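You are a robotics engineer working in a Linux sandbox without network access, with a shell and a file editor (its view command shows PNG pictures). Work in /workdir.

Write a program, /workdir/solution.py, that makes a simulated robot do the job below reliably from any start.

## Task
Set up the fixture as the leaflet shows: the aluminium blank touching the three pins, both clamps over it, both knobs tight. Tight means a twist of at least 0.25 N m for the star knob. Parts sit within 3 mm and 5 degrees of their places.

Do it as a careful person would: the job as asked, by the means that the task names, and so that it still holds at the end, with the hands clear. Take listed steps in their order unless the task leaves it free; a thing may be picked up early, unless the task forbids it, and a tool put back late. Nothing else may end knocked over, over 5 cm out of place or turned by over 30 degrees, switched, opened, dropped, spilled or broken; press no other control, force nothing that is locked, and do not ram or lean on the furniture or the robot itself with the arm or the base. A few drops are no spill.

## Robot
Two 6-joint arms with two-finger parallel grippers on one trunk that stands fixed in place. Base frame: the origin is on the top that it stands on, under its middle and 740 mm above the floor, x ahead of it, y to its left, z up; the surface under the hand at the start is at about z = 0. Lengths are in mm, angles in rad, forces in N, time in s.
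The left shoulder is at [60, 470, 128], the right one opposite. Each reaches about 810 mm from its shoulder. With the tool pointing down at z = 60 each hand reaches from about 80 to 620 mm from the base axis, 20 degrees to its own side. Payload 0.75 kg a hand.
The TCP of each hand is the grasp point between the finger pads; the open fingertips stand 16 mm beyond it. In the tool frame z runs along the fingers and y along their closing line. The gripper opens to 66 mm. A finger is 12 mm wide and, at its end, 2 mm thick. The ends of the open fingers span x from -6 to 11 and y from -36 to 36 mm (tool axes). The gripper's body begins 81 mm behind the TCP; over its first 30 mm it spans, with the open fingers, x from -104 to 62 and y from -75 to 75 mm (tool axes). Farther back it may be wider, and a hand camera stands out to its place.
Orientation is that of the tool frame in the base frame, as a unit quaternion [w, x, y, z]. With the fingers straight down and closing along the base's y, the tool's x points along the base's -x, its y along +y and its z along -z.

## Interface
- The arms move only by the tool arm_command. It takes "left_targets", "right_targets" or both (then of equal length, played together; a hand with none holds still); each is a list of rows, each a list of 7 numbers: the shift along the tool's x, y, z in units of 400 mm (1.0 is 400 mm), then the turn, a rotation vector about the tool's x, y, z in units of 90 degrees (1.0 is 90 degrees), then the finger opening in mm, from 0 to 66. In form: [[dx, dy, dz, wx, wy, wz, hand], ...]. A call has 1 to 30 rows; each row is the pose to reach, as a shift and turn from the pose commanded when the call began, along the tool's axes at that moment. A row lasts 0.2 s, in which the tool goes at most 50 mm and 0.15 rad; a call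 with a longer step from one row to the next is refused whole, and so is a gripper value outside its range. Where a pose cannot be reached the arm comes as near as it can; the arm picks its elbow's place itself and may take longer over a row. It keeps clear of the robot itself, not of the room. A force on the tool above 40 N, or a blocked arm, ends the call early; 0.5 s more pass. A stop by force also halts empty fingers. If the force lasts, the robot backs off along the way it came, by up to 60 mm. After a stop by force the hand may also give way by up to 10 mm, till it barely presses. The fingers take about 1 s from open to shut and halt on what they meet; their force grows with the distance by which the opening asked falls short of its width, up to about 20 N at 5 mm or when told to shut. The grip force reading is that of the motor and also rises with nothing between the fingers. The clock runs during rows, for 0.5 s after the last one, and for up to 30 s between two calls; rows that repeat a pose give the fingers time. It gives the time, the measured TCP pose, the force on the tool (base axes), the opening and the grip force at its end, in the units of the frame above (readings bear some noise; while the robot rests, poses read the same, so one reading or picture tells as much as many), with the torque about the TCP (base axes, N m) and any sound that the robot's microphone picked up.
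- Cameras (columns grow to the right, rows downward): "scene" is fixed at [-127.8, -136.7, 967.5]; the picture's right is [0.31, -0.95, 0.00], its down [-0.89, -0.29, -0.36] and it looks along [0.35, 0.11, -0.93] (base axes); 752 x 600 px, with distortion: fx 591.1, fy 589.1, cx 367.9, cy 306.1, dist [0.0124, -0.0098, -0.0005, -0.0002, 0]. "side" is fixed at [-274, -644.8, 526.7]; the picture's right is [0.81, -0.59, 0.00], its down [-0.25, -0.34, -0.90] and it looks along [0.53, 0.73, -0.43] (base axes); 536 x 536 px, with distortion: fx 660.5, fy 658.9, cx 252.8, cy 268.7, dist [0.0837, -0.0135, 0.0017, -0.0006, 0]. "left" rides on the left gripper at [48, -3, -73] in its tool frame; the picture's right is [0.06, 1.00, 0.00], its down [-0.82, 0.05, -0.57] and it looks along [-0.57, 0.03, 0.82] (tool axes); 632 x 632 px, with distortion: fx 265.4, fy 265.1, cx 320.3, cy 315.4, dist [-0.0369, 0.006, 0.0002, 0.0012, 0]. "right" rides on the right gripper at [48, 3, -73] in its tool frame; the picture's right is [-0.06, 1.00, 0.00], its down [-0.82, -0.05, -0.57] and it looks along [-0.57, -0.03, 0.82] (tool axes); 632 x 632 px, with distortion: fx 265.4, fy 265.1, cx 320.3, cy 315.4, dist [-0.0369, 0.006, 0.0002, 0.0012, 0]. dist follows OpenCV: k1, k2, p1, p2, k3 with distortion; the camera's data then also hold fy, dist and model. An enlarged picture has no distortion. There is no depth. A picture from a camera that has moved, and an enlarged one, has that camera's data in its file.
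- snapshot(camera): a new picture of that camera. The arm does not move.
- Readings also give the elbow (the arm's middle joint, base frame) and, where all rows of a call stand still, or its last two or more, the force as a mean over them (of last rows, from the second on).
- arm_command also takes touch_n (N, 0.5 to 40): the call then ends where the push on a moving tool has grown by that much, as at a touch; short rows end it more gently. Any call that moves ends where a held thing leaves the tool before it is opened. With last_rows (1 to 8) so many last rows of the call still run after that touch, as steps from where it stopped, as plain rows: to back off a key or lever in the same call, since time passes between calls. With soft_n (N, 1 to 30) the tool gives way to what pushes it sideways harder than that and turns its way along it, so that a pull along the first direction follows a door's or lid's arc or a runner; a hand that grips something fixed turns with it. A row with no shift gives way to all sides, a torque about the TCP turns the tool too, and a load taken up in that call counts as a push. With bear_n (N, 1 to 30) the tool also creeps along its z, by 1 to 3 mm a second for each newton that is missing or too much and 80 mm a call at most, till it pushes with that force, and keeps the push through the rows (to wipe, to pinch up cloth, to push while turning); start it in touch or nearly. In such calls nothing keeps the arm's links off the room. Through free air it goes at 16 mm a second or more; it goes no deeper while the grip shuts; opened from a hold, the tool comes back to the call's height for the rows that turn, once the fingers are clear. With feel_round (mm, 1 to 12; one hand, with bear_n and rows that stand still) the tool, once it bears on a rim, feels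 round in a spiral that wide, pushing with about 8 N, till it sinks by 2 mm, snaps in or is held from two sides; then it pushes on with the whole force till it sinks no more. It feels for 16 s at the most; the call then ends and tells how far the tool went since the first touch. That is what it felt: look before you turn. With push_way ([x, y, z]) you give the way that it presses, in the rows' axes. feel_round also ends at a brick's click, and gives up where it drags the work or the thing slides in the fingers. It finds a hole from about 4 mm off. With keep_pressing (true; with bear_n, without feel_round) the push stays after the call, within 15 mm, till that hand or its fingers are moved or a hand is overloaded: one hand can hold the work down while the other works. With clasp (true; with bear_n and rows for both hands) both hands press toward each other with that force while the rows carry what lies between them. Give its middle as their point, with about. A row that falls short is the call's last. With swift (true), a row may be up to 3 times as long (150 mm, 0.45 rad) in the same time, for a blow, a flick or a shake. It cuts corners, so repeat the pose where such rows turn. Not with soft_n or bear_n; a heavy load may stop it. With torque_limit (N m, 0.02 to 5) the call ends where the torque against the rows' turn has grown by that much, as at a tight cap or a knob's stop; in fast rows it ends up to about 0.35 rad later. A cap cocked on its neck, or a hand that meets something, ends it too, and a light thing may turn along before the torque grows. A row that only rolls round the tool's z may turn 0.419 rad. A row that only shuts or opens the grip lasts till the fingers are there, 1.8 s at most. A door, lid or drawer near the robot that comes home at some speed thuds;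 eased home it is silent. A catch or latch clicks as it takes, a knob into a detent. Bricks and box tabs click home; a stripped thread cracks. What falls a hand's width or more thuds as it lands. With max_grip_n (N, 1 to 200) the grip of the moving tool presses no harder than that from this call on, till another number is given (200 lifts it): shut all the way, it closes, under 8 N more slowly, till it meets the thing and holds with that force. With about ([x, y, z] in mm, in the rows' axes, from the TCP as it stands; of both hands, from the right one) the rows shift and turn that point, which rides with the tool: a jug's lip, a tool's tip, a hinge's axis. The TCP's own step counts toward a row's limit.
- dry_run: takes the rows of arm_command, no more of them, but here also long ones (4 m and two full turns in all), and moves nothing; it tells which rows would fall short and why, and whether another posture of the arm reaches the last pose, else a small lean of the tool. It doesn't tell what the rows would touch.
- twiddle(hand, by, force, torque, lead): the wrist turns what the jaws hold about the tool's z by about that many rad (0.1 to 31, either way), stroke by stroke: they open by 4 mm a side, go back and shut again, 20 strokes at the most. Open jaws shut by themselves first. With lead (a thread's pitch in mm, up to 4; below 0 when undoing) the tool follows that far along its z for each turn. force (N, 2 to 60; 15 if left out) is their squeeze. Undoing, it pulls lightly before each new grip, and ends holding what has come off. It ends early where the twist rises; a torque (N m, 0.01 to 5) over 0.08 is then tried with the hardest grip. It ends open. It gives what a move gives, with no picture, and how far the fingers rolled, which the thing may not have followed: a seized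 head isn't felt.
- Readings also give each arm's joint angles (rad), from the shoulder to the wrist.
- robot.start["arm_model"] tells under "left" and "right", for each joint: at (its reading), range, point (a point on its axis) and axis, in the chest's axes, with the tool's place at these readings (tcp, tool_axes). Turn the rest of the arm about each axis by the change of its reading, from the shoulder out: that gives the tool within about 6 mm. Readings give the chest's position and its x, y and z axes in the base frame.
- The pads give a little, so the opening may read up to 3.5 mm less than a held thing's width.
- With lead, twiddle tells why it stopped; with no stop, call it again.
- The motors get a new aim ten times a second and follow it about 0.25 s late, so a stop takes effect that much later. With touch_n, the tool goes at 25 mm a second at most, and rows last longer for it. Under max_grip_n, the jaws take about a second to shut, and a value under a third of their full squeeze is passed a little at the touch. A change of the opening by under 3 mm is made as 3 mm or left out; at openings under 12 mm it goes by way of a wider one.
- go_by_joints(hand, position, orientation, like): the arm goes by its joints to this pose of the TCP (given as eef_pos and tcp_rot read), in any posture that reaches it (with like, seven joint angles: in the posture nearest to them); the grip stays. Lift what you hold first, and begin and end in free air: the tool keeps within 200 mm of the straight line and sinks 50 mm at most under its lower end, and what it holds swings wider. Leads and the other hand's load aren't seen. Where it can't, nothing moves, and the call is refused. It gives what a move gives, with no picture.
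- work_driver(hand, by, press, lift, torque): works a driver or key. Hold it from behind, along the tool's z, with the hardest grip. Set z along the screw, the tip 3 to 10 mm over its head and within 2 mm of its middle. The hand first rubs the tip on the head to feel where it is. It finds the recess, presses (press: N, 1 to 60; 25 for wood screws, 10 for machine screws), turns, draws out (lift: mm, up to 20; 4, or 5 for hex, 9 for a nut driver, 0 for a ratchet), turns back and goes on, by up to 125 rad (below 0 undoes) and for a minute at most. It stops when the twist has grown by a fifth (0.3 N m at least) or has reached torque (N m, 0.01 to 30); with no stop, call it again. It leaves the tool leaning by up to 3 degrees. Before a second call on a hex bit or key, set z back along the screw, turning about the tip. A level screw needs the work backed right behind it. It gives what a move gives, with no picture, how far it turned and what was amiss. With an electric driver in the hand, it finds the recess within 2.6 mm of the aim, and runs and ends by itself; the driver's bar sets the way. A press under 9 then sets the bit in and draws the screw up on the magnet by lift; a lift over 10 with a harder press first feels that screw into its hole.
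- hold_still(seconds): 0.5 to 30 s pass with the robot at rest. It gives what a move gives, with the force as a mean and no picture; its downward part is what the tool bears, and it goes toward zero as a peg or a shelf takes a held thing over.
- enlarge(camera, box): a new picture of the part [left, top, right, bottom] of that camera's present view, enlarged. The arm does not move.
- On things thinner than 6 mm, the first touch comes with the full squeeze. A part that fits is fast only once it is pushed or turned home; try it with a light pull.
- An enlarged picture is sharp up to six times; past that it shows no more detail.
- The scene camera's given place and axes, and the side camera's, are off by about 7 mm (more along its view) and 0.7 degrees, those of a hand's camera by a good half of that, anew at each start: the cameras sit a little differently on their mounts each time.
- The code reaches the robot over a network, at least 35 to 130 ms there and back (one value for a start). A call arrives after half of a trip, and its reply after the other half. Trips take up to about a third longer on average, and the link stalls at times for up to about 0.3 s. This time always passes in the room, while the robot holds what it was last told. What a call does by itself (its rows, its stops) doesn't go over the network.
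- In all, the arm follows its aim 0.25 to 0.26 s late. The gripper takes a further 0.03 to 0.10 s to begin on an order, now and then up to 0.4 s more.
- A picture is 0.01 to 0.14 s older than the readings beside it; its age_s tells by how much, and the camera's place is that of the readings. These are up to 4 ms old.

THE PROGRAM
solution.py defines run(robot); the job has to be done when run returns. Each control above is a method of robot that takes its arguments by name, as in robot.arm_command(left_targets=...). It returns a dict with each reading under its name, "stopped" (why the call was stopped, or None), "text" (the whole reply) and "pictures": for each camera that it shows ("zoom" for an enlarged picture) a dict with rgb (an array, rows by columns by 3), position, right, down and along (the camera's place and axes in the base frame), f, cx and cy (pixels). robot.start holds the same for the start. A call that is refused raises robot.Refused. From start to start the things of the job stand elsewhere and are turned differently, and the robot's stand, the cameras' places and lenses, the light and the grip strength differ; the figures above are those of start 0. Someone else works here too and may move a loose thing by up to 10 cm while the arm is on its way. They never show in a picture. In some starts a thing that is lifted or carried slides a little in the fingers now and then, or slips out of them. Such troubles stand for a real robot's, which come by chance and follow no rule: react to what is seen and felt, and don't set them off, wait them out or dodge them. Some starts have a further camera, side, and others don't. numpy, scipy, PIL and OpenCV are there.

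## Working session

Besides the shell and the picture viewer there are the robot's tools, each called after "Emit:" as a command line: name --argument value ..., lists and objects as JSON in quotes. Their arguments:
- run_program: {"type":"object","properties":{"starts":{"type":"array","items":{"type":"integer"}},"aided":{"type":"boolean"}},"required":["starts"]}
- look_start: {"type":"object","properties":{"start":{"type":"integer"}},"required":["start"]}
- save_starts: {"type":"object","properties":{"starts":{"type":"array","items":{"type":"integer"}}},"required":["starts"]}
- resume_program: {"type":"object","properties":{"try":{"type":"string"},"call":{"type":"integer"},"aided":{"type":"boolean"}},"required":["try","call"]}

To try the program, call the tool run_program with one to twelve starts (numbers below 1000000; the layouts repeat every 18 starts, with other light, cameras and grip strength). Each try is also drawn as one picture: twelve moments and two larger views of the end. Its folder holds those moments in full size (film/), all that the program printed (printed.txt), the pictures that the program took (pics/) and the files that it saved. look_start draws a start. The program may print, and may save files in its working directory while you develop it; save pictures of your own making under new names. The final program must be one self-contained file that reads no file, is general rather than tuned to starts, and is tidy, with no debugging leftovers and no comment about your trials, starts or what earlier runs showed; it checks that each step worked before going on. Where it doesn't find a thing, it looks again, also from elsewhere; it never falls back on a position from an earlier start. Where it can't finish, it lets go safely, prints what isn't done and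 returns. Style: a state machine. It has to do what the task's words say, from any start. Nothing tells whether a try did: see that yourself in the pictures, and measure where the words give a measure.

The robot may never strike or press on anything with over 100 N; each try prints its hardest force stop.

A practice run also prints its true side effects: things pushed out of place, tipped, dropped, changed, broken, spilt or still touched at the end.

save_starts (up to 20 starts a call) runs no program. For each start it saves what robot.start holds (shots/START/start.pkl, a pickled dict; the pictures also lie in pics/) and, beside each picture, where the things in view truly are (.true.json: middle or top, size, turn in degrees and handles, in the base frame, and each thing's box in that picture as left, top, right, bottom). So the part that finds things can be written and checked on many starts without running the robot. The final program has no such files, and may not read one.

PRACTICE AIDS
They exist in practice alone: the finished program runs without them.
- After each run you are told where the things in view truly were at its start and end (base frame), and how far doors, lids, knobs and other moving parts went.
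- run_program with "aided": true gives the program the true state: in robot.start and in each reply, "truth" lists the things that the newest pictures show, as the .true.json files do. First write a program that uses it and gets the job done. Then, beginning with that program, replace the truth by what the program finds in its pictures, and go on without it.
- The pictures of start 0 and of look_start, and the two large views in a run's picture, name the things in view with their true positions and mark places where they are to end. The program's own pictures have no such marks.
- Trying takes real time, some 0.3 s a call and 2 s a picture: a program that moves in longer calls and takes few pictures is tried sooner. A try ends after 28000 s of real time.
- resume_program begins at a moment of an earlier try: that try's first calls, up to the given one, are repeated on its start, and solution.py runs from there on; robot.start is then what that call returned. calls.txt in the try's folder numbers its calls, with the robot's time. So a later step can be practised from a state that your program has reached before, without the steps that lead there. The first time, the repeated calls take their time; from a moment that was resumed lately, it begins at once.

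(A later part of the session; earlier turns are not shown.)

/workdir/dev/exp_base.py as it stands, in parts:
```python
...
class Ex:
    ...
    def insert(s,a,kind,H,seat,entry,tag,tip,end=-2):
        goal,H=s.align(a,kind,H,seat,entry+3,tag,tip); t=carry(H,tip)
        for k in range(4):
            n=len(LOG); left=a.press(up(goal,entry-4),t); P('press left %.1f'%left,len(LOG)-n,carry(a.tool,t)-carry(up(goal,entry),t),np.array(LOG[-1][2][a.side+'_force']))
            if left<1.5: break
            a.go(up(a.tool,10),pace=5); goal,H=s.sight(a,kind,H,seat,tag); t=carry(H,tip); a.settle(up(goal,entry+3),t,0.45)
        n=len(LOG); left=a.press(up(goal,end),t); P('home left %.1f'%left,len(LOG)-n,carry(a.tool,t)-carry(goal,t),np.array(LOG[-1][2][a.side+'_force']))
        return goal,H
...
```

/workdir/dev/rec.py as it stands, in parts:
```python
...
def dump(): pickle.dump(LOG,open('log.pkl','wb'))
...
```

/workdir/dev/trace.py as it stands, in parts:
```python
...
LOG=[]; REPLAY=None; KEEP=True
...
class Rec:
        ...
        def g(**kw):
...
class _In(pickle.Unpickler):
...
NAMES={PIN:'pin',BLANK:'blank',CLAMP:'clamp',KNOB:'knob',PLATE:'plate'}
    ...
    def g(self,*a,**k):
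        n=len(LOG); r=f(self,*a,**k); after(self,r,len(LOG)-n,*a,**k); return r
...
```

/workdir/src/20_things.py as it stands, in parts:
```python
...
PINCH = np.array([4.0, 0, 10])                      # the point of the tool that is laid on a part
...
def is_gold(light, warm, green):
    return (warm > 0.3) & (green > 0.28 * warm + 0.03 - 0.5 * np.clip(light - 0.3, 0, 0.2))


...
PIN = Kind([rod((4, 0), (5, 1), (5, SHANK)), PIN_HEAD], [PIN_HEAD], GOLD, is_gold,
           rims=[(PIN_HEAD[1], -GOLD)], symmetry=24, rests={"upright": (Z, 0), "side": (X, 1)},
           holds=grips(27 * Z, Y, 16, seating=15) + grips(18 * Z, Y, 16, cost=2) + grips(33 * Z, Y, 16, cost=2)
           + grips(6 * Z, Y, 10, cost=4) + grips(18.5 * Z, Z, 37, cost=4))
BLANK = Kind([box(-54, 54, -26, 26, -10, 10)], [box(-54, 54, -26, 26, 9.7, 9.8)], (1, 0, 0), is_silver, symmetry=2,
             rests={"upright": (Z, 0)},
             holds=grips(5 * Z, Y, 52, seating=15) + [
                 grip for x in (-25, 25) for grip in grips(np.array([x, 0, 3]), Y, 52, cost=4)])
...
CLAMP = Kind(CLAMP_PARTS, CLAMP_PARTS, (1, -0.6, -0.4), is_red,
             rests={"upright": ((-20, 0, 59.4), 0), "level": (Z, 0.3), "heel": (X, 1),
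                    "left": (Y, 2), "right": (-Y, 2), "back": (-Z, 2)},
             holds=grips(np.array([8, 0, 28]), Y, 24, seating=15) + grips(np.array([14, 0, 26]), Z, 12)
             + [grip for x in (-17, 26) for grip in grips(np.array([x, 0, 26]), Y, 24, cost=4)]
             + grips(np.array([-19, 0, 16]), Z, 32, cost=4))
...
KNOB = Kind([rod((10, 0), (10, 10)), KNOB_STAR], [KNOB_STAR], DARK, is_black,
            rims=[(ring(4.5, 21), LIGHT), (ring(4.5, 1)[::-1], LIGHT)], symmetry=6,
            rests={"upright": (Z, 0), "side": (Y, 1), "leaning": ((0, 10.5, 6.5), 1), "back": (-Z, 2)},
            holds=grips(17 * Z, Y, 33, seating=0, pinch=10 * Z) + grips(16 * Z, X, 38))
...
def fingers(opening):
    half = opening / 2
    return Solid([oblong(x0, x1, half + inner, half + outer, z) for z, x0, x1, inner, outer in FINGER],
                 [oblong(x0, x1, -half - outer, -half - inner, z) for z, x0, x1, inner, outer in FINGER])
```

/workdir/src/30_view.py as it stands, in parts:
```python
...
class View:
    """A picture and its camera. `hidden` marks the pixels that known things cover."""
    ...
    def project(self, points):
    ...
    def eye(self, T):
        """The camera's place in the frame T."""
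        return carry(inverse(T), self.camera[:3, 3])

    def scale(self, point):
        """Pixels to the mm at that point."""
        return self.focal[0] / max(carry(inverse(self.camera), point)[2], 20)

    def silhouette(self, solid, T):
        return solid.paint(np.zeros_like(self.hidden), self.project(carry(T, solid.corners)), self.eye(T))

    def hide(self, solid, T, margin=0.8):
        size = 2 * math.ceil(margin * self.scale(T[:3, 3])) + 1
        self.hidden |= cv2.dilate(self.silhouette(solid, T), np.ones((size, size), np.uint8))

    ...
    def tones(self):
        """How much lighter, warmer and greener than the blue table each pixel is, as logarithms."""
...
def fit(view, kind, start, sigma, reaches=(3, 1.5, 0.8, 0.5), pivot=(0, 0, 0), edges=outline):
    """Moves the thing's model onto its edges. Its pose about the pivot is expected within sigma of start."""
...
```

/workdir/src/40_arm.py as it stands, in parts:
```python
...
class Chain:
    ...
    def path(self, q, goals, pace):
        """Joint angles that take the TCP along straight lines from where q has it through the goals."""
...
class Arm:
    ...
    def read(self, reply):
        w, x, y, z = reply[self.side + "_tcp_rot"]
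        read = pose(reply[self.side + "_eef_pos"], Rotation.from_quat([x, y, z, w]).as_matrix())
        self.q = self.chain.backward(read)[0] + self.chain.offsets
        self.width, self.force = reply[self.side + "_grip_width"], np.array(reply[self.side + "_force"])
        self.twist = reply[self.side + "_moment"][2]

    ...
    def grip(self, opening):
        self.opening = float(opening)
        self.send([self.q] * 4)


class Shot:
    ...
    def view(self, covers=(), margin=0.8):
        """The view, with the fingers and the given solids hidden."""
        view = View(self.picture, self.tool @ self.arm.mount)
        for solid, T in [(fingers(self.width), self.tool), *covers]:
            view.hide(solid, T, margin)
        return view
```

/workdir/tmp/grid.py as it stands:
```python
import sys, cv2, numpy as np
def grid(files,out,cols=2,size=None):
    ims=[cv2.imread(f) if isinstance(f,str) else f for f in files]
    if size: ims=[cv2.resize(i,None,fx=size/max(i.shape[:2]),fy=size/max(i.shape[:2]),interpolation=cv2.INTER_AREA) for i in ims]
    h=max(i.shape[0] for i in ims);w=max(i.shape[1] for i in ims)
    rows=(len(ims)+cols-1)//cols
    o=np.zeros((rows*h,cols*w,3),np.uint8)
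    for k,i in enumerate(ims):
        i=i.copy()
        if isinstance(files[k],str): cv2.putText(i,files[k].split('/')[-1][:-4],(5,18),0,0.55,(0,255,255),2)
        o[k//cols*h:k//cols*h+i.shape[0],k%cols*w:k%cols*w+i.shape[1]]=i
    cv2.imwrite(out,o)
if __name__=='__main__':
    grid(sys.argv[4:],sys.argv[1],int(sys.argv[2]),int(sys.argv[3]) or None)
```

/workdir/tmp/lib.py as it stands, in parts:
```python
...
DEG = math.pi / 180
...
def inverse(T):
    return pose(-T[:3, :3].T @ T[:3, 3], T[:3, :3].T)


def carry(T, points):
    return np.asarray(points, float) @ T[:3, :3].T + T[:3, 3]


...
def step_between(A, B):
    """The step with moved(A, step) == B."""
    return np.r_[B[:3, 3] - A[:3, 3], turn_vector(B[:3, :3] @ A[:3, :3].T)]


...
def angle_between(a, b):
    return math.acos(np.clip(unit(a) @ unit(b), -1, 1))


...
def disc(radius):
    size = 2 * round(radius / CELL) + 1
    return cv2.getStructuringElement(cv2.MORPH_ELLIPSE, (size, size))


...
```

View /workdir/tmp/g.png

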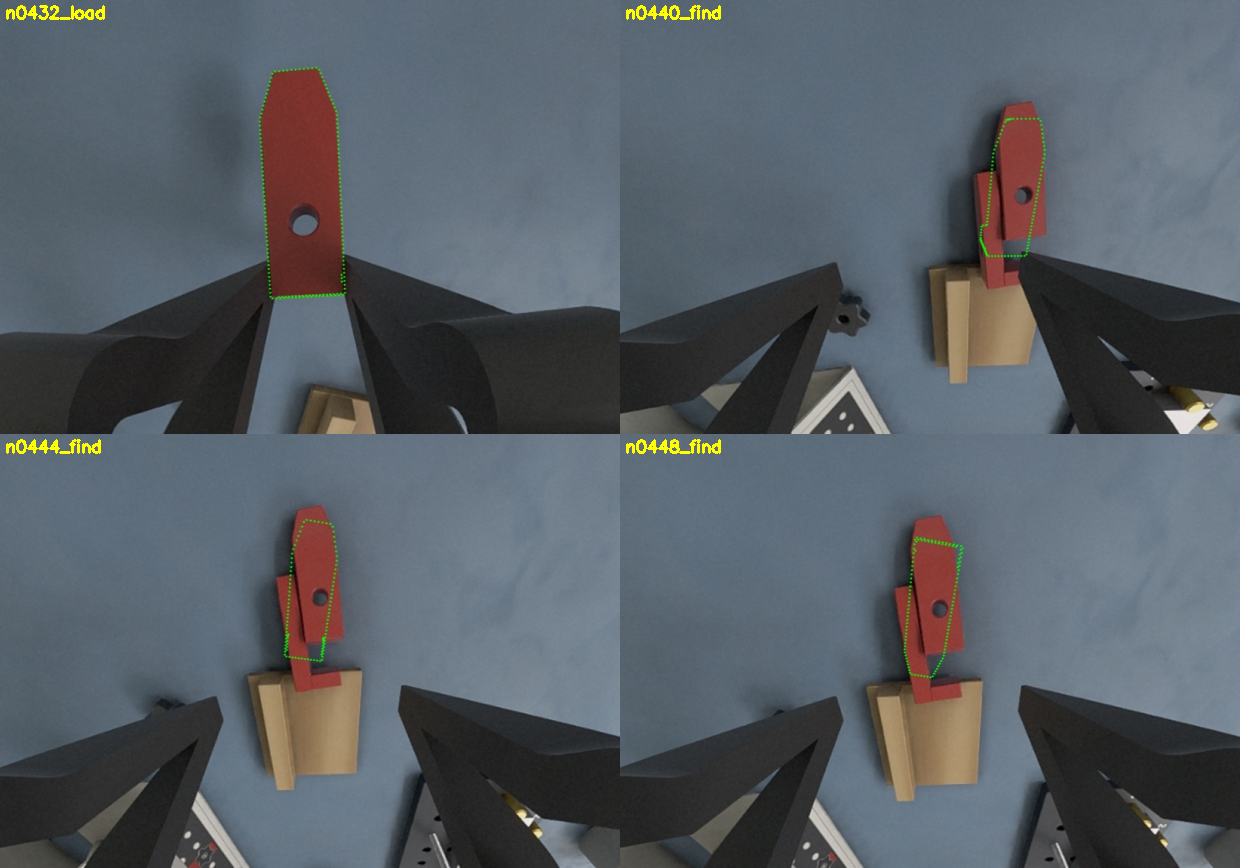

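```bash
cd /workdir && awk -F'[][]' '$2>=165 && $2<=290' runs/020_start3/out.txt | cut -c1-150 | head -60; echo; awk -F'[][]' '$2>=100 && $2<=192' runs/020_start14/out.txt | cut -c1-150 | head -48
```

```text
[167]  parts pin [('upright', 195, 144, 24, 0.97, '')]
[167] == GRASP pin in B1 left t=240
[168]  plan left direct w 16 o 38 c 0 tilt 17 at [195.9 144.6  36.4] q [ 1.3  0.1  2.2  0.3  0.8 -1.4] effort 0.5
[171]  parts pin [('upright', 195, 144, 24, 0.93, '')]
[173]  settle 2 [-0.6  0.1  0.7]
[182]  press 9 [-0.5 -1.   0.4] strain 1.1 F [ 0.3 -3.   1.1]
[185]  settle 3 [-0.1 -0.   0.2]
[188]  load 0.67 [ -5.2  -1.   -1.3   0.3 -10.7   0. ] vs plan [ -9.5   0.    4.6   0.3 -30.9  -0.3] w 14.7
[188] == SEAT pin in B1 left t=271
[191]  load 0.76 [-0.8  0.4 -0.8 -1.2 -2.2 -0.4] vs plan [-10.3   0.4   3.9  -1.1 -33.1  -0.3] w 14.7
[191]  plate 0.89 417 [ 0.3 -1.3  0.4 -0.1 -0.1  0.1]
[192]  settle 1 [ 0.   0.6 -2. ]
[193]  load 0.83 [ 0.5 -0.1 -1.3 -0.1  0.2 -0.1] vs plan [ -9.8   0.4   2.6  -1.2 -32.9  -0.4] w 14.7
[193]  plate 0.81 356 [ 0.2 -0.8  0.5  0.1  0.2 -0.1]
[198]  settle 5 [-0.5  0.4  0.3]
[201]  press 3 [ 0.7 -0.9  0.5] strain 1.8 F [ 5.9 -9.5  1.2]
[206]  press 5 [ 0.5 -0.5 11.1] strain 11.1 F [ 4.1 -5.   8.4]
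[209]  load 0.74 [ 0.5 -0.2 -1.  -0.1 -0.1 -0.1] vs plan [ -9.4   0.1   1.6  -1.3 -33.   -0.4] w 14.4
[209]  plate 0.71 548 [-0.2 -0.3  0.1  0.1  0.1 -0. ]
[212]  settle 3 [-0.1  0.1  0.8]
[219]  press 7 [-0.  -1.7  1.6] strain 9.7 F [-1.7  2.1  6.1]
[224]  press 5 [ 0.3  0.8 11. ] strain 9.6 F [-0.3  0.7 10.6]
[227]  load 0.68 [ 1.6 -0.  -3.1 -0.  -0.1  0. ] vs plan [ -7.7   0.1  -1.5  -1.3 -33.2  -0.4] w 14.4
[227]  plate 0.73 545 [ 0.  -0.5 -0.2  0.  -0.   0. ]
[230]  settle 3 [ 0. -0. -1.]
[236]  press 6 [ 0.1 -0.2  2.1] strain 8.9 F [0.3 0.3 8.2]
[239]  load 0.73 [ 0.5 -0.1 -1.3 -0.   0.1 -0.1] vs plan [ -7.3  -0.   -2.8  -1.4 -33.1  -0.4] w 14.4
[239]  plate 0.76 493 [-0.1 -0.3 -0.1 -0.  -0.   0. ]
[243]  settle 4 [-0.4 -0.2  0.4]
[250]  press 7 [-0.2 -0.2  3.4] strain 11.4 F [-4.7 10.9  7.1]
[253]  load 0.65 [ 0. -0.  0. -0. -0.  0.] vs plan [ -7.2  -0.   -2.8  -1.4 -33.1  -0.4] w 14.4
[253]  plate 0.76 520 [-0.3 -0.4  0.2 -0.1  0.   0. ]
[256]  settle 3 [0.1 0.6 0.2]
[264]  press 8 [0.5 0.1 2.9] strain 10.6 F [-4.9  8.8  3.9]
[267]  load 0.65 [ 0.1  0.  -0.2  0.   0.   0. ] vs plan [ -7.2  -0.   -3.   -1.3 -33.1  -0.4] w 14.4
[267]  plate 0.74 517 [ 0.2 -0.2  0.4 -0.2  0.2 -0.1]
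[275]  settle 8 [-1.1  2.  -2.3]
[282]  press 7 [ 0.8 -0.3  3.2] strain 10.1 F [  6.  -10.    3.2]
[284] !! Trouble the part does not go into its place
[284] == RECOVER pin in B1 left t=392
[285] == RELAY pin in B1 left t=393
[286]  put down (array([110.,  60.,   0.]), array([0., 0., 1.]))
[288]  load 0.73 [-1.9  0.   0.2  0.4 -0.1  0.2] vs plan [ -9.1   0.    2.3  -0.9 -33.2  -0.3] w 14.4
[289]  put down (array([410., -20.,   0.]), array([0., 0., 1.]))

[102]  parts pin [('upright', 77, -49, 25, 0.85, '')]
[103]  settle 1 [ 0.3  0.9 -1.5]
[111]  press 8 [ 0.1 -1.1 -1. ] strain 0.0 F [ 0.9  4.4 -0.6]
[112]  settle 1 [ 0.5 -0.4 -0.2]
[115]  load 1.00 [ 0.7  0.4 -0.2  0.   0.2  0. ] vs plan [ 0.2 -0.  -0.2  0.   0.2 -0.6] w 14.7
[115] == SEAT pin in A4 right t=179
[119]  load 0.97 [-6.  -0.1 -0.5  0.  -9.2  0.2] vs plan [-5.8 -0.2 -0.8  0.1 -9.  -0.5] w 14.7
[119]  plate 0.87 513 [ 0.4  0.2  0.7 -0.   0.2 -0.1]
[123]  settle 4 [ 0.3 -0.2  0.2]
[124]  load 0.97 [-0.6  0.1  0.3  0.1 -0.7 -0. ] vs plan [-6.4 -0.1 -0.5  0.3 -9.7 -0.5] w 14.7
[124]  plate 0.88 823 [ 0.2  0.2  0.9 -0.3  0.3 -0.1]
[127]  settle 3 [-0.1 -0.2  0.4]
[132]  press 5 [0.1 1.2 2.2] strain 8.0 F [-0.4  9.1  6.5]
[135]  load 0.97 [-1.1 -0.5  3.2 -0.2  0.4 -0. ] vs plan [-7.5 -0.6  2.7  0.1 -9.3 -0.5] w 14.7
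[135]  plate 0.88 826 [ 0.2  0.3  0.5 -0.1  0.1  0.1]
[136]  settle 1 [-0.2 -0.1 -1.1]
[139]  press 3 [-0.4 -0.8 -0.7] strain 1.6 F [-0.3 -0.1  1. ]
[141]  press 2 [0.5 1.  9.6] strain 6.9 F [-0.6  0.7 11.7]
[144]  load 0.86 [ 0.2  0.  -0.1 -0.2  0.3 -0.2] vs plan [-7.3 -0.6  2.6 -0.1 -9.  -0.7] w 14.7
[144]  plate 0.89 825 [ 0.1  0.3  0.4 -0.1  0.  -0. ]
[148]  settle 4 [ 0.  -0.6 -1.4]
[152]  press 4 [-0.   0.6 -0.1] strain 3.7 F [ 1.1  6.8 -0.5]
[154]  press 2 [0.3 0.8 9.8] strain 6.6 F [-2.2  4.3 13.4]
[157]  load 0.94 [ 0.8  0.5 -3.   0.2 -0.7  0.1] vs plan [-6.5 -0.  -0.4  0.1 -9.7 -0.6] w 14.7
[157]  plate 0.89 819 [-0.2  0.1  0.3 -0.1  0.  -0.1]
[159]  settle 2 [-0.1  0.1  0.5]
[164]  press 5 [0.3 2.2 1.9] strain 6.9 F [-1.  -2.4  8.8]
[166]  press 2 [-0.2  1.7 12.9] strain 7.2 F [ 0.8 10.  10.3]
[169]  load 0.95 [-1.  -0.4  2.9 -0.2  0.3 -0. ] vs plan [-7.5 -0.4  2.5 -0.1 -9.4 -0.7] w 14.7
[169]  plate 0.90 811 [ 0.1  0.3 -0.1  0.   0.   0.1]
[170]  settle 1 [-0.1 -0.2 -0.8]
[173]  press 3 [ 0.1 -0.7 -0.7] strain 0.2 F [-0.4  0.2  4. ]
[175]  press 2 [ 0.4  0.1 10. ] strain 6.6 F [-2.1  1.1 13.6]
[178]  load 0.95 [-0.  -0.  -0.  -0.  -0.1 -0. ] vs plan [-7.5 -0.5  2.5 -0.1 -9.4 -0.7] w 14.7
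[178]  plate 0.90 820 [ 0.1  0.3  0.2 -0.1  0.  -0. ]
[181]  settle 3 [ 0.   0.2 -0.3]
[185]  press 4 [-0.  -0.1 -0.7] strain 1.1 F [-0.9 -1.1  3.8]
[187]  press 2 [ 0.1  0.4 10.1] strain 6.9 F [-1.2  3.9 12.9]
[189] !! Trouble the part does not go into its place
[189] == RECOVER pin in A4 right t=273
[190] == RELAY pin in A4 right t=275
[191]  put down (array([ 330., -140.,    0.]), array([0., 0., 1.]))
```

```bash
cd /workdir && python3 - <<'E'
import cv2,sys
sys.path.insert(0,'tmp')
from grid import grid
fs=['runs/020_start3/n0171_find.jpg','runs/020_start3/n0188_load.jpg','runs/020_start3/n0193_load.jpg','runs/020_start3/n0239_load.jpg','runs/020_start14/n0115_load.jpg','runs/020_start14/n0119_load.jpg','runs/020_start14/n0135_load.jpg','runs/020_start14/n0157_load.jpg']
ims=[]
for f in fs:
    i=cv2.imread(f); h,w=i.shape[:2]
    c=i[180:480,w//2-150:w//2+150].copy() if 'load' in f else cv2.resize(i[:570,w//2-285:w//2+285],(300,300))
    cv2.putText(c,f[9:-4],(3,14),0,0.45,(0,255,255),1); ims.append(c)
grid(ims,'tmp/g.png',4)
E
```

```text
(no output)
```

View /workdir/tmp/g.png

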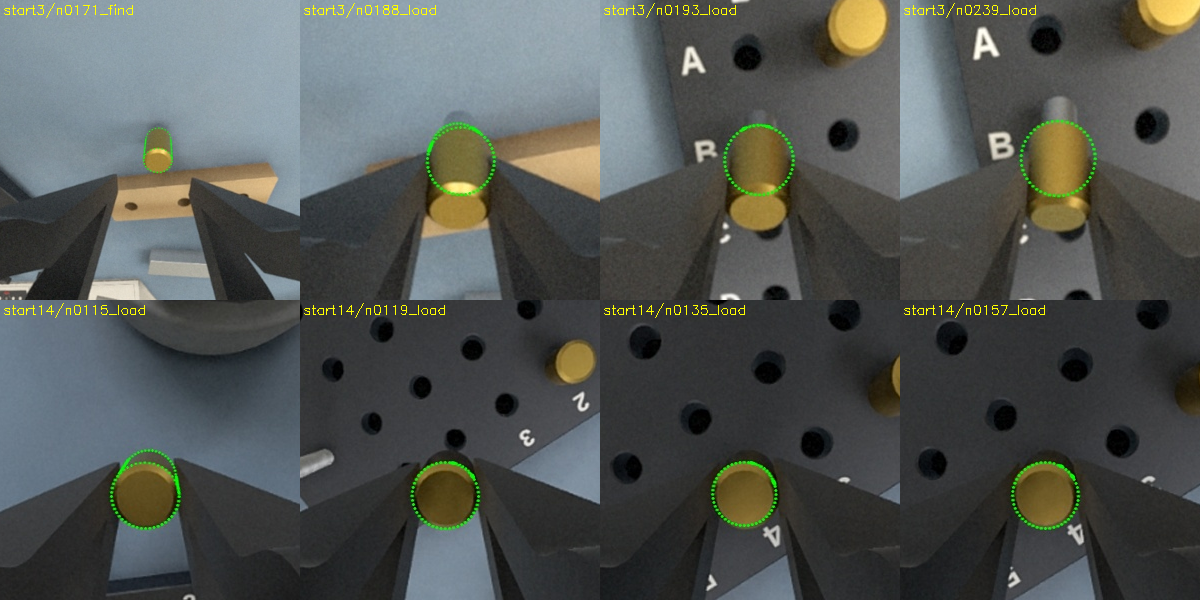

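```bash
cd /workdir && cat src/30_view.py; sed -n 90,164p src/10_geometry.py; cat dev/offline.py
```

```text
# ---------------------------------------------------------------- pictures

class View:
    """A picture and its camera. `hidden` marks the pixels that known things cover."""

    def __init__(self, picture, camera=None):
        self.picture, self.rgb = picture, np.asarray(picture["rgb"], np.float32)
        self.focal = np.array([picture["f"], picture.get("fy", picture["f"])])
        self.centre = np.array([picture["cx"], picture["cy"]])
        self.dist = np.array(picture.get("dist", np.zeros(5)), float)
        self.matrix = np.array([[self.focal[0], 0, self.centre[0]], [0, self.focal[1], self.centre[1]], [0, 0, 1]])
        self.camera = stated_camera(picture) if camera is None else camera
        self.hidden = np.zeros(self.rgb.shape[:2], np.uint8)

    def project(self, points):
        local = carry(inverse(self.camera), points)
        x, y = np.moveaxis(local[..., :2] / np.maximum(local[..., 2:], 1), -1, 0)
        k1, k2, p1, p2, k3 = self.dist
        r = np.minimum(x * x + y * y, 3.0)
        gain = 1 + r * (k1 + r * (k2 + r * k3))
        bent = [x * gain + 2 * p1 * x * y + p2 * (r + 2 * x * x), y * gain + p1 * (r + 2 * y * y) + 2 * p2 * x * y]
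        return np.stack(bent, -1) * self.focal + self.centre

    def ground(self, pixel, z):
        """Where the pixel's ray comes down to height z; far off if it never does."""
        flat = cv2.undistortPoints(np.array([[pixel]], float), self.matrix, self.dist).ravel()
        ray = self.camera[:3, :3] @ [*flat, 1]
        return self.camera[:3, 3] + ray * (self.camera[2, 3] - z) / max(-ray[2], 0.01)

    def eye(self, T):
        """The camera's place in the frame T."""
        return carry(inverse(T), self.camera[:3, 3])

    def scale(self, point):
        """Pixels to the mm at that point."""
        return self.focal[0] / max(carry(inverse(self.camera), point)[2], 20)

    def silhouette(self, solid, T):
        return solid.paint(np.zeros_like(self.hidden), self.project(carry(T, solid.corners)), self.eye(T))

    def hide(self, solid, T, margin=0.8):
        size = 2 * math.ceil(margin * self.scale(T[:3, 3])) + 1
        self.hidden |= cv2.dilate(self.silhouette(solid, T), np.ones((size, size), np.uint8))

    def tones(self):
        """How much lighter, warmer and greener than the blue table each pixel is, as logarithms."""
        shades = np.log(cv2.GaussianBlur(self.rgb, (0, 0), 0.6) + 6) @ np.float32([LIGHT, WARM, GREEN]).T
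        sample = shades[::4, ::4].reshape(-1, 3)
        sample = sample[sample[:, 0] > min(math.log(60), np.percentile(sample[:, 0], 70))]
        table = np.median(sample[sample[:, 1] <= np.percentile(sample[:, 1], 20)], 0)
        for _ in range(3):
            misses = np.abs((sample - table) / (0.5, 0.1, 0.08)).max(1)
            table = np.median(sample[misses <= max(1, misses.min())], 0)
        return np.moveaxis(shades - table, -1, 0)

    def colours(self, pixels):
        """The colours at an array of pixels of shape (rows, columns, 2); NaN where nothing is seen."""
        pixels = np.clip(pixels, -1e4, 1e4).astype(np.float32)
        rgb = cv2.remap(self.rgb, pixels, None, cv2.INTER_LINEAR, borderMode=cv2.BORDER_REPLICATE)
        rgb[cv2.remap(self.hidden, pixels, None, cv2.INTER_NEAREST, borderValue=1) > 0] = np.nan
        return rgb

    def chart(self, centre, half, z):
        """The picture as seen from straight above on the plane at height z, a pixel to the mm."""
        x, y = np.meshgrid(centre[0] + np.arange(-half, half + 1.0), centre[1] + np.arange(-half, half + 1.0))
        return self.colours(self.project(np.stack([x, y, np.full_like(x, z)], -1)))


def stated_camera(picture):
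    axes = np.array([picture["right"], picture["down"], picture["along"]]).T
    return pose(picture["position"], Rotation.from_matrix(axes).as_matrix())


class Sighting:
    """Where a thing was seen, the share of its edges that showed there, and the pose's weight matrix."""

    def __init__(self, T, score, weight, count):
        self.pose, self.score, self.weight, self.count = T, score, weight, count

    def matched(self):
        return self.score * self.count


def outline(view, kind, T):
    """The part's edges that the view should show: points, tangents and colour weights."""
    eye, spacing = view.eye(T), max(1.0, 3 / view.scale(T[:3, 3]))
    points, tangents = kind.shown.contour(eye, spacing)
    pixels, normals = edge_pixels(view, T, points, tangents)
    beyond = (pixels + 2.5 * normals).astype(np.float32)[None]
    outer = cv2.remap(view.silhouette(kind.shown, T), beyond, None, cv2.INTER_NEAREST)[0] == 0
    pieces = [(points[outer], tangents[outer], kind.colour)]
    pieces += [(*along_loop(loop, spacing), drop) for loop, drop in kind.rims
               if unit(eye - loop.mean(0)) @ unit(np.cross(loop[1] - loop[0], loop[0] - loop[-1])) > 0.5]
    return [np.concatenate(column) for column in zip(*[(p, t, np.tile(c, (len(p), 1))) for p, t, c in pieces])]


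def edge_pixels(view, T, points, tangents):
    """The pixels of edge points, and the edges' outward normals in the picture."""
    pixels = view.project(carry(T, points))
    along = unit(view.project(carry(T, points + 0.05 * tangents)) - pixels)
    return pixels, along[:, ::-1] * [-1, 1]


def seek_edges(view, pixels, normals, colours, reach):
    """How far along its normal each edge lies from where it was expected, and how strong it is."""
    step = max(0.5, reach / 8)
    count = math.ceil(reach / step) + 1
    offsets = np.arange(-count - 2, count + 3) * step
    lines = pixels[:, None] + normals[:, None] * offsets[:, None]
    aside = normals[:, None, ::-1] * [-1, 1]
    profile = sum((view.colours(lines + k * aside) * colours[:, None]).sum(-1) for k in (-1, 0, 1)) / 3
    seen = np.isfinite(profile[:, count:count + 5]).all(1)
    drop = np.nan_to_num(profile[:, :-4] + profile[:, 1:-3] - profile[:, 3:-1] - profile[:, 4:]) / 2
    offsets = offsets[2:-2]
    inner = drop[:, 1:-1]
    peaks = inner * (inner >= drop[:, :-2]) * (inner >= drop[:, 2:])
    best = np.argmax(peaks * np.exp(-0.7 * (offsets[1:-1] / reach) ** 2), 1)
    rows = np.arange(len(best))
    before, peak, after = drop[rows, best], drop[rows, best + 1], drop[rows, best + 2]
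    shift = 0.5 * (before - after) / np.minimum(before - 2 * peak + after, -1e-6)
    return offsets[best + 1] + step * np.clip(shift, -1, 1), peaks[rows, best] * seen, seen


def fit(view, kind, start, sigma, reaches=(3, 1.5, 0.8, 0.5), pivot=(0, 0, 0), edges=outline):
    """Moves the thing's model onto its edges. Its pose about the pivot is expected within sigma of start."""
    T, score, stiffness, count, pivot = start, 0.0, np.zeros((6, 6)), 0, pose(pivot)
    pull = np.diag(1 / np.asarray(sigma) ** 2)
    for reach in reaches:
        points, tangents, colours = edges(view, kind, T)
        if len(points) < 12:
            return Sighting(T, 0.0, stiffness, 0)
        scale = view.scale(T[:3, 3])
        reach = max(1.5, reach * scale)
        pixels, normals = edge_pixels(view, T, points, tangents)
        offsets, strengths, seen = seek_edges(view, pixels, normals, colours, reach)
        count = int(seen.sum())
        if count < 12:
            return Sighting(T, 0.0, stiffness, count)
        places = carry(T, points)
        slope = np.stack([((view.project(places + 0.01 * axis) - pixels) * normals).sum(1) / 0.01
                          for axis in (X, Y, Z)], 1)
        jacobian = np.c_[slope, np.cross(places - (T @ pivot)[:3, 3], slope)]
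        trust = np.clip((strengths - 2.5) / 8, 0, 1) / (0.6 + 0.2 * scale) ** 2
        home, step = step_between(T @ pivot, start @ pivot), np.zeros(6)
        for width in (1.0, 0.7, 0.5, 0.35, 0.3):
            misses = offsets - jacobian @ step
            weights = trust / (1 + (misses / (width * reach)) ** 2) ** 2
            stiffness = jacobian.T @ (jacobian * weights[:, None])
            step = np.linalg.solve(stiffness + pull, jacobian.T @ (weights * offsets) + pull @ home)
        T = moved(T @ pivot, step) @ inverse(pivot)
        near = np.abs(offsets - jacobian @ step) < max(0.8, 0.4 * scale)
        score = float((near & (strengths > 4)).sum() / count)
    return Sighting(T, score, stiffness, count)


def spread(xy, z, tilt, yaw):
    """Standard deviations of a pose, from mm and degrees."""
    return np.array([xy, xy, z, tilt * DEG, tilt * DEG, yaw * DEG])


def ring(radius, z, count=24):
    angles = np.arange(count) * 2 * math.pi / count
    return np.c_[radius * np.cos(angles), radius * np.sin(angles), np.full(count, float(z))]


def oblong(x0, x1, y0, y1, z):
    return np.array([[x0, y0, z], [x1, y0, z], [x1, y1, z], [x0, y1, z]], float)


def box(x0, x1, y0, y1, z0, z1):
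    return [oblong(x0, x1, y0, y1, z) for z in (z0, z1)]


def rod(*steps):
    return [ring(radius, z) for radius, z in steps]


class Solid:
    """A body made of stacks of counter-clockwise outlines, each stack from the bottom up."""

    def __init__(self, *stacks):
        corners, self.faces, self.pieces = [], [], [np.concatenate(stack) for stack in stacks]
        for stack in stacks:
            count = len(stack[0])
            ids = len(corners) + np.arange(len(stack) * count).reshape(-1, count)
            corners += list(np.concatenate(stack))
            self.faces += [ids[0, ::-1], ids[-1]]
            self.faces += [np.array([low[k - 1], low[k], high[k], high[k - 1]])
                           for low, high in zip(ids, ids[1:]) for k in range(count)]
        self.corners = np.array(corners)
        polygons = [self.corners[face] for face in self.faces]
        self.middles = np.array([p.mean(0) for p in polygons])
        self.normals = unit(np.array([np.cross(p, np.roll(p, -1, 0)).sum(0) for p in polygons]))
        owner = {(a, b): k for k, face in enumerate(self.faces) for a, b in zip(face, np.roll(face, -1))}
        self.edges = np.array([(a, b, k, owner[b, a]) for (a, b), k in owner.items()])

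    def frame(self, spacing):
        """Points along all the edges, one for each cube of that size."""
        points = along_edges(*self.corners[self.edges[:, :2].T], spacing / 2)[0]
        return points[np.unique(np.round(points / spacing), axis=0, return_index=True)[1]]

    def facing(self, eye):
        return ((eye - self.middles) * self.normals).sum(1) > 0

    def contour(self, eye, spacing):
        """Points on the edges between faces seen and unseen from the eye, and their tangents."""
        seen = self.facing(eye)
        edges = self.edges[seen[self.edges[:, 2]] & ~seen[self.edges[:, 3]]]
        return along_edges(self.corners[edges[:, 0]], self.corners[edges[:, 1]], spacing)

    def paint(self, mask, pixels, eye):
        """Fills the body's silhouette into the mask, given the pixels of its corners."""
        fixed = np.round(np.clip(pixels, -1e4, 1e4) * 16).astype(np.int32)
        for k in np.nonzero(self.facing(eye))[0]:
            cv2.fillPoly(mask, [fixed[self.faces[k]]], 1, shift=4)
        return mask


def along_edges(starts, ends, spacing):
    counts = np.maximum(1, np.round(length(ends - starts) / spacing)).astype(int)
    which = np.repeat(np.arange(len(counts)), counts)
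    share = (np.arange(counts.sum()) - (np.cumsum(counts) - counts)[which] + 0.5) / counts[which]
    run = (ends - starts)[which]
    return starts[which] + share[:, None] * run, unit(run)


def along_loop(loop, spacing):
    return along_edges(loop, np.roll(loop, -1, 0), spacing)
# restore a checkpoint offline:  python3 dev/offline.py RUN call state script   (JOB is the job; fake robot replays snapshots if STEP)
import sys, os, glob, pickle, shutil
os.chdir('/workdir')
src=''.join(open(f).read()+'\n\n' for f in sorted(glob.glob('src/*.py'))+['dev/trace.py'])
open('tmp/off_lib.py','w').write(src)
exec(compile(src,'/workdir/tmp/off_lib.py','exec'))
sys.path.insert(0,'/workdir/tmp'); from grid import grid
np.set_printoptions(precision=2,suppress=True,linewidth=170)
FULL=pickle.load(open('runs/%s/log.pkl'%sys.argv[1],'rb'))
class End(BaseException): pass
class Fake:
    class Refused(Exception): pass
    def __getattr__(s,n):
        if n=='dry_run': return lambda **k:{'text':''}
        raise End()
JOB=J=restore(Fake(),sys.argv[1],int(sys.argv[2]),sys.argv[3])
def shot_at(i):
    """The Shot of a logged snapshot, with the checkpoint's calibration."""
    side=FULL[i][1]['camera']; arm=[a for a in J.arms if a.side==side][0]
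    arm.read([l[2] for l in FULL[:i] if l[0]=='arm_command'][-1])
    s=Shot.__new__(Shot); s.arm,s.q,s.width=arm,arm.q,arm.width; s.picture={**_unpack(FULL[i][2])['pictures'][side],'_t':i}; return s
script=open(sys.argv[4]).read()
shutil.rmtree('tmp/off',ignore_errors=True); os.makedirs('tmp/off'); os.chdir('tmp/off')
try: exec(script)
except End: pass
if os.path.exists('out.txt'): print(open('out.txt').read()[-3000:])
```

```bash
cd /workdir && cat > tmp/loads.py <<'E'
# collects all held-part pictures:  -> tmp/loads.pkl
import sys,os,glob,pickle,re
os.chdir('/workdir')
src=''.join(open(f).read()+'\n\n' for f in sorted(glob.glob('src/*.py'))+['dev/trace.py'])
exec(compile(src,'lib','exec'))
out=[]
class R:
    Refused=Exception
for d in sorted(glob.glob('runs/020*')+glob.glob('runs/02[1-9]*')+glob.glob('runs/018*')):
    if not os.path.exists(d+'/checks.pkl'): continue
    FULL=pickle.load(open(d+'/log.pkl','rb')); C=pickle.load(open(d+'/checks.pkl','rb')); LOG[:]=FULL
    calls=[int(m) for m in re.findall(r'\[(\d+)\]  load',open(d+'/out.txt').read())]
    seq=None
    for c in calls:
        k=max(i for i,x in enumerate(C) if x[0]<c)
        first=C[k][1]=='grasp'
        u=_In(io.BytesIO(zlib.decompress(C[min(k+1,len(C)-1) if first else k][2]))); u.robot=None; D=u.load()
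        if D['plan'] is None: continue
        side=FULL[c][1]['camera']; arm=[a for a in D['arms'] if a.side==side][0]
        w=[l[2] for l in FULL[:c] if l[0]=='arm_command'][-1][side+'_grip_width']
        if first: seq=dict(run=d[5:],kind=NAMES[D['step'].kind],plan=D['plan'].grip.held,mount=arm.mount,shots=[]); out.append(seq)
        seq['shots'].append((c,w,FULL[c][2]['pictures'][side]))
pickle.dump(out,open('tmp/loads.pkl','wb'))
import collections; print(collections.Counter(s['kind'] for s in out), sum(len(s['shots']) for s in out))
E
python3 tmp/loads.py; cat > tmp/t3.py <<'E'
import sys,os,glob,pickle
os.chdir('/workdir'); sys.path.insert(0,'tmp'); from grid import grid
exec(compile(''.join(open(f).read()+'\n\n' for f in sorted(glob.glob('src/*.py'))),'lib','exec'))
S=pickle.load(open('tmp/loads.pkl','rb'))
def view_of(seq,i):
    c,w,p=seq['shots'][i]; v=View({**p,'rgb':cv2.imdecode(np.frombuffer(p['rgb'],np.uint8),1)},seq['mount']); v.hide(fingers(w),np.eye(4)); return v
E
cat > tmp/t4.py <<'E'
exec(open('/workdir/tmp/t3.py').read())
ims=[]
P=[s for s in S if s['kind']=='pin' and s['run'].startswith('020')]
for s in P[:24]:
    v=view_of(s,min(1,len(s['shots'])-1)); m=v.project(carry(s['plan'],20*Z)).astype(int); w=np.s_[m[1]-65:m[1]+65,m[0]-50:m[0]+50]
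    a=(255*(v.rgb[w][:,:,::-1]/255)**0.6).astype(np.uint8); b=np.clip(v.tones[1][w]*160,0,255).astype(np.uint8); b=np.dstack([b,b,b]); b[is_gold(*v.tones)[w],0]=0; b[v.hidden[w]>0]=(90,0,0)
    im=np.hstack([a,b]); cv2.putText(im,s['run'][9:]+' %d'%s['shots'][0][0],(2,10),0,0.35,(255,255,255),1); ims.append(im)
grid(ims,'tmp/g.png',6)
E
python3 tmp/t4.py
```

```text
Counter({'pin': 49, 'clamp': 43, 'knob': 31, 'blank': 11}) 370
```

View /workdir/tmp/g.png

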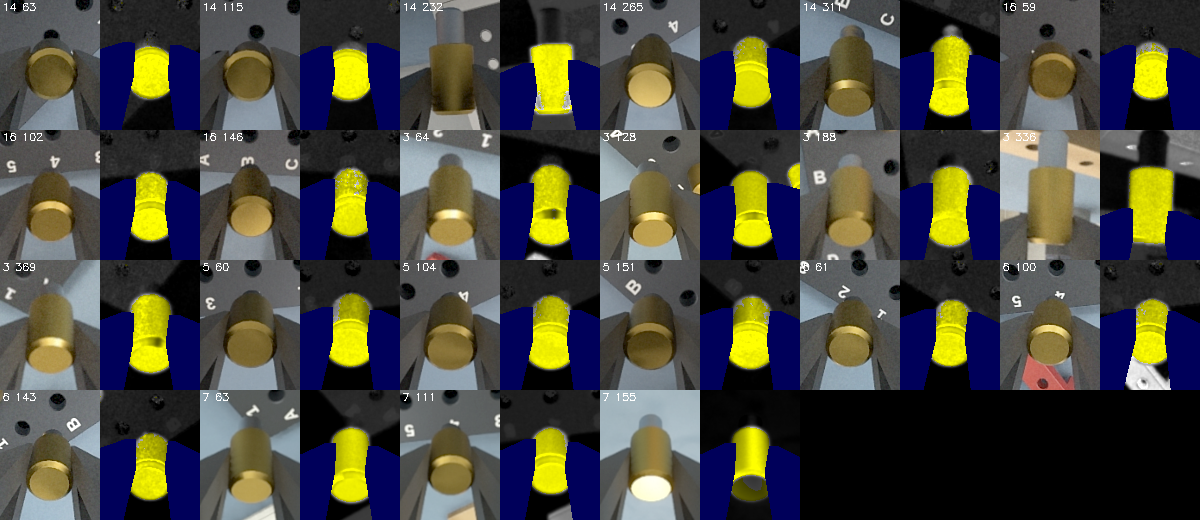

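```bash
cd /workdir && cat > tmp/t4.py <<'E'
exec(open('/workdir/tmp/t3.py').read())
np.set_printoptions(precision=1,suppress=True,linewidth=200)
def agreement(view,kind,T):
    shown=view.silhouette(kind.shown,T); near=(cv2.dilate(shown,disc(10*view.scale(T[:3,3])))>0)&(view.hidden==0)
    shown,shaded=shown[near]>0,kind.shade(*view.tones)[near]
    return (shown&shaded).sum()/max((shown|shaded).sum(),1)
K=dict(pin=PIN,clamp=CLAMP,knob=KNOB,blank=BLANK)
kind=K[sys.argv[1]]; lean=float(sys.argv[2])
for s in S:
    if K[s['kind']] is not kind: continue
    held=s['plan']; line=''
    for i in range(min(len(s['shots']),5)):
        v=view_of(s,i); pivot=carry(inverse(held),PINCH); sigma=np.r_[3,1,3,np.array([lean/2,lean,lean/2])*DEG]
        seen=fit(v,kind,held,sigma,pivot=pivot); held=seen.pose
        d=carry(held,carry(inverse(s['plan']),PINCH))-PINCH; r=step_between(s['plan'],held)[3:]/DEG
        line+=' | %.2f %.2f x%4.1f z%4.1f r%5.1f'%(seen.score,agreement(v,kind,held),d[0],d[2],r[1])
    ax=angle_between(s['plan'][:3,2],s['mount'][:3,3]-carry(s['plan'],kind.middle))/DEG
    print('%-12s %3d v%3d'%(s['run'],s['shots'][0][0],ax),line)
E
python3 tmp/t4.py pin 0.5
```

```text
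018_start13   59 v 30  | 1.00 0.94 x 0.4 z-2.2 r -0.2 | 1.00 0.91 x 0.7 z 0.8 r -0.4 | 1.00 0.91 x 0.7 z 0.8 r -0.3
018_start13  105 v 45  | 1.00 0.95 x 1.1 z-0.2 r -0.1 | 1.00 0.92 x 1.3 z-0.4 r -0.3 | 1.00 0.92 x 1.5 z-0.6 r -0.4
018_start13  157 v 30  | 1.00 0.94 x-0.3 z-0.1 r -0.0 | 1.00 0.91 x-0.3 z-0.2 r -0.0 | 1.00 0.93 x-0.2 z-0.4 r  0.0 | 1.00 0.93 x-0.2 z-0.5 r  0.1
018_start14   77 v 10  | 0.76 0.86 x 0.7 z-2.0 r  0.1 | 0.73 0.88 x 0.9 z-2.5 r  0.0 | 0.76 0.89 x 1.0 z-2.7 r  0.0 | 0.74 0.89 x 1.0 z-2.6 r  0.1 | 0.68 0.88 x-0.8 z 0.9 r  0.1
018_start14  178 v 35  | 0.84 0.95 x 1.9 z-0.1 r  0.2 | 0.95 0.94 x 1.8 z-0.0 r  0.3
018_start14  218 v 31  | 0.82 0.88 x-1.3 z 1.7 r  0.0 | 0.81 0.88 x-1.3 z 1.8 r  0.0
018_start14  258 v 31  | 0.88 0.93 x 2.1 z 2.0 r  0.0 | 0.88 0.93 x 2.1 z 2.2 r  0.0
018_start14  298 v 31  | 0.84 0.92 x 0.8 z 2.5 r  0.0 | 0.86 0.88 x 0.2 z 5.8 r  0.1
018_start14  338 v 31  | 0.83 0.91 x-0.8 z 2.5 r  0.1 | 0.83 0.90 x-0.8 z 2.6 r  0.1
018_start14  378 v 31  | 0.84 0.92 x 0.8 z 2.1 r  0.0 | 0.84 0.92 x 0.8 z 2.1 r  0.0
018_start14  421 v 31  | 0.84 0.91 x 0.3 z 1.8 r  0.0 | 0.84 0.91 x 0.3 z 1.9 r  0.0
018_start14  462 v 31  | 0.84 0.92 x 0.5 z 2.9 r  0.1 | 0.84 0.92 x 0.5 z 2.9 r  0.1
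018_start14  499 v 31  | 0.88 0.93 x 1.5 z 3.1 r  0.1 | 0.87 0.93 x 1.5 z 3.1 r  0.1
018_start14  574 v 86  | 1.00 0.89 x-3.0 z 4.0 r -0.0 | 1.00 0.87 x-3.0 z 4.1 r -0.0
018_start14  614 v 27  | 1.00 0.93 x-1.0 z-0.4 r  0.1 | 1.00 0.89 x-1.1 z-0.1 r  0.0 | 0.96 0.88 x-1.1 z 0.1 r  0.0
018_start14  657 v 10  | 0.72 0.85 x-0.5 z 0.9 r  0.0 | 0.72 0.88 x-0.4 z 0.8 r  0.0 | 0.64 0.91 x-0.4 z 0.8 r  0.0 | 0.70 0.91 x-0.4 z 0.8 r  0.0 | 0.68 0.91 x-0.4 z 0.8 r  0.0
018_start14  771 v 25  | 1.00 0.94 x 0.3 z-0.3 r  0.2 | 0.94 0.89 x-0.1 z 0.5 r  0.4 | 0.96 0.90 x-0.1 z 0.5 r  0.5
018_start14  810 v 39  | 0.90 0.98 x-0.1 z-0.8 r -0.0 | 1.00 0.94 x 0.2 z-1.1 r -0.2 | 1.00 0.93 x 0.2 z-1.2 r -0.3
018_start16   61 v 29  | 1.00 0.97 x-0.7 z 0.1 r  0.2 | 0.96 0.93 x-0.6 z-0.2 r  0.3 | 1.00 0.90 x-0.5 z-0.3 r  0.5
018_start16  104 v 14  | 1.00 0.81 x 0.2 z 0.1 r  0.2 | 0.98 0.85 x 0.5 z-0.4 r  0.3 | 0.96 0.78 x 0.9 z-1.2 r  0.5
018_start16  147 v 29  | 1.00 0.96 x-0.1 z-0.8 r  0.1 | 0.98 0.93 x-0.0 z-0.9 r  0.1 | 0.96 0.92 x 0.0 z-1.0 r  0.1
018_start6    57 v 27  | 1.00 0.95 x-1.8 z-0.6 r -0.1 | 1.00 0.92 x-1.8 z-0.7 r -0.1 | 1.00 0.92 x-2.0 z-0.4 r -0.1
018_start6   101 v 27  | 1.00 0.97 x 0.2 z-0.6 r  0.3 | 0.71 0.91 x 0.4 z-1.1 r  0.4 | 1.00 0.90 x 0.5 z-1.2 r  0.4
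018_start6   151 v 27  | 1.00 0.95 x 0.7 z-0.3 r  0.1 | 0.96 0.94 x 0.6 z-0.1 r  0.3 | 1.00 0.90 x 0.6 z 0.0 r  0.4
018_start7    61 v 44  | 0.98 0.95 x 1.3 z-0.2 r -0.0 | 0.98 0.92 x 1.8 z 1.1 r -0.1 | 1.00 0.92 x 1.8 z 1.1 r -0.1
018_start7   111 v 29  | 1.00 0.93 x 0.6 z 0.3 r  0.1 | 1.00 0.92 x 0.4 z 0.7 r  0.2 | 1.00 0.92 x 0.6 z 0.4 r  0.3
018_start7   186 v 44  | 0.83 0.95 x 1.3 z-1.1 r -0.0 | 1.00 0.93 x 1.0 z 1.8 r -0.3 | 0.92 0.91 x 1.5 z 1.0 r -0.5
020_start14   63 v 10  | 0.74 0.85 x-0.3 z 1.0 r  0.0 | 0.72 0.87 x-0.1 z 0.7 r  0.0 | 0.72 0.88 x-0.0 z 0.5 r  0.0
020_start14  115 v 12  | 1.00 0.81 x 0.1 z-0.4 r  0.1 | 0.76 0.84 x 0.4 z-0.8 r  0.1 | 0.64 0.87 x 0.2 z-0.4 r  0.1 | 0.56 0.83 x 0.2 z 0.3 r  0.1 | 0.54 0.83 x-0.4 z 1.3 r  0.1
020_start14  232 v 86  | 1.00 0.94 x-3.5 z 7.1 r -0.0 | 1.00 0.85 x-3.7 z 7.5 r -0.0
020_start14  265 v 27  | 1.00 0.95 x-0.0 z 0.9 r  0.0 | 0.94 0.91 x-0.1 z 1.1 r  0.1 | 0.96 0.92 x-0.1 z 1.2 r  0.0
020_start14  311 v 40  | 0.89 0.96 x-0.5 z-0.7 r  0.1 | 0.97 0.95 x-0.4 z-0.4 r  0.2 | 1.00 0.94 x-0.4 z-0.4 r  0.3
020_start16   59 v 14  | 1.00 0.79 x 0.2 z 0.1 r  0.2 | 0.94 0.83 x 0.4 z-0.2 r  0.4 | 0.96 0.78 x 0.6 z-0.7 r  0.5
020_start16  102 v 29  | 1.00 0.96 x-1.1 z-1.0 r  0.1 | 1.00 0.94 x-0.7 z-1.8 r -0.0 | 1.00 0.92 x-0.8 z-1.5 r -0.0
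020_start16  146 v 29  | 1.00 0.95 x 0.1 z 0.3 r  0.1 | 1.00 0.90 x 0.1 z 0.3 r  0.0 | 0.98 0.89 x 0.2 z 0.1 r  0.1
020_start3    64 v 41  | 0.97 0.93 x 0.2 z-0.8 r -0.0 | 0.95 0.94 x 0.3 z-0.6 r -0.1 | 0.92 0.92 x 0.4 z-0.9 r -0.1
020_start3   128 v 39  | 1.00 0.97 x-0.8 z-2.3 r -0.1 | 1.00 0.96 x-0.7 z-2.4 r -0.2 | 1.00 0.96 x-0.6 z-2.5 r -0.3 | 1.00 0.96 x-0.6 z-2.7 r -0.3
020_start3   188 v 41  | 0.71 0.97 x-0.4 z 0.8 r  0.0 | 0.92 0.93 x-0.1 z-0.5 r  0.0 | 0.97 0.94 x 0.2 z-1.0 r -0.0 | 0.91 0.94 x 0.5 z-1.6 r -0.0 | 0.83 0.94 x 2.5 z-4.8 r  0.0
020_start3   336 v 82  | 0.98 0.95 x-1.3 z 5.3 r -0.1 | 0.92 0.94 x-1.3 z 4.9 r -0.1
020_start3   369 v 41  | 1.00 0.95 x 0.1 z 0.2 r -0.1 | 1.00 0.94 x 0.3 z 0.2 r -0.1 | 0.97 0.92 x 0.4 z-0.0 r -0.1
020_start5    60 v 27  | 1.00 0.90 x 0.4 z 1.2 r  0.2 | 1.00 0.89 x 0.3 z 1.4 r  0.3 | 0.92 0.82 x 0.4 z 1.3 r  0.4
020_start5   104 v 26  | 1.00 0.94 x-0.5 z 0.8 r  0.1 | 0.96 0.91 x-0.4 z 0.7 r  0.2 | 0.96 0.88 x-0.4 z 0.8 r  0.3
020_start5   151 v 26  | 1.00 0.89 x-0.2 z 1.4 r -0.0 | 0.96 0.89 x-0.3 z 1.6 r -0.2 | 1.00 0.89 x-0.3 z 1.7 r -0.3
020_start6    61 v 27  | 1.00 0.96 x 0.1 z-0.8 r  0.1 | 1.00 0.92 x 0.4 z-1.5 r  0.1 | 1.00 0.92 x 0.4 z-1.5 r  0.2
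020_start6   100 v 27  | 1.00 0.93 x-0.5 z 1.0 r  0.2 | 0.73 0.91 x-0.4 z 0.9 r  0.3 | 1.00 0.87 x-0.2 z 0.6 r  0.3
020_start6   143 v 27  | 1.00 0.96 x-1.4 z-1.0 r  0.2 | 0.96 0.94 x-1.4 z-1.1 r  0.4 | 1.00 0.93 x-1.5 z-0.9 r  0.4
020_start7    63 v 44  | 0.97 0.96 x-0.2 z-0.6 r -0.1 | 1.00 0.93 x-0.0 z-0.6 r -0.2 | 0.97 0.93 x-0.0 z-0.7 r -0.2
020_start7   111 v 29  | 1.00 0.93 x 0.0 z 0.9 r  0.0 | 1.00 0.92 x-0.1 z 1.1 r  0.1 | 1.00 0.92 x-0.0 z 1.1 r  0.2
020_start7   155 v 44  | 0.92 0.83 x 0.4 z-0.4 r -0.1
```

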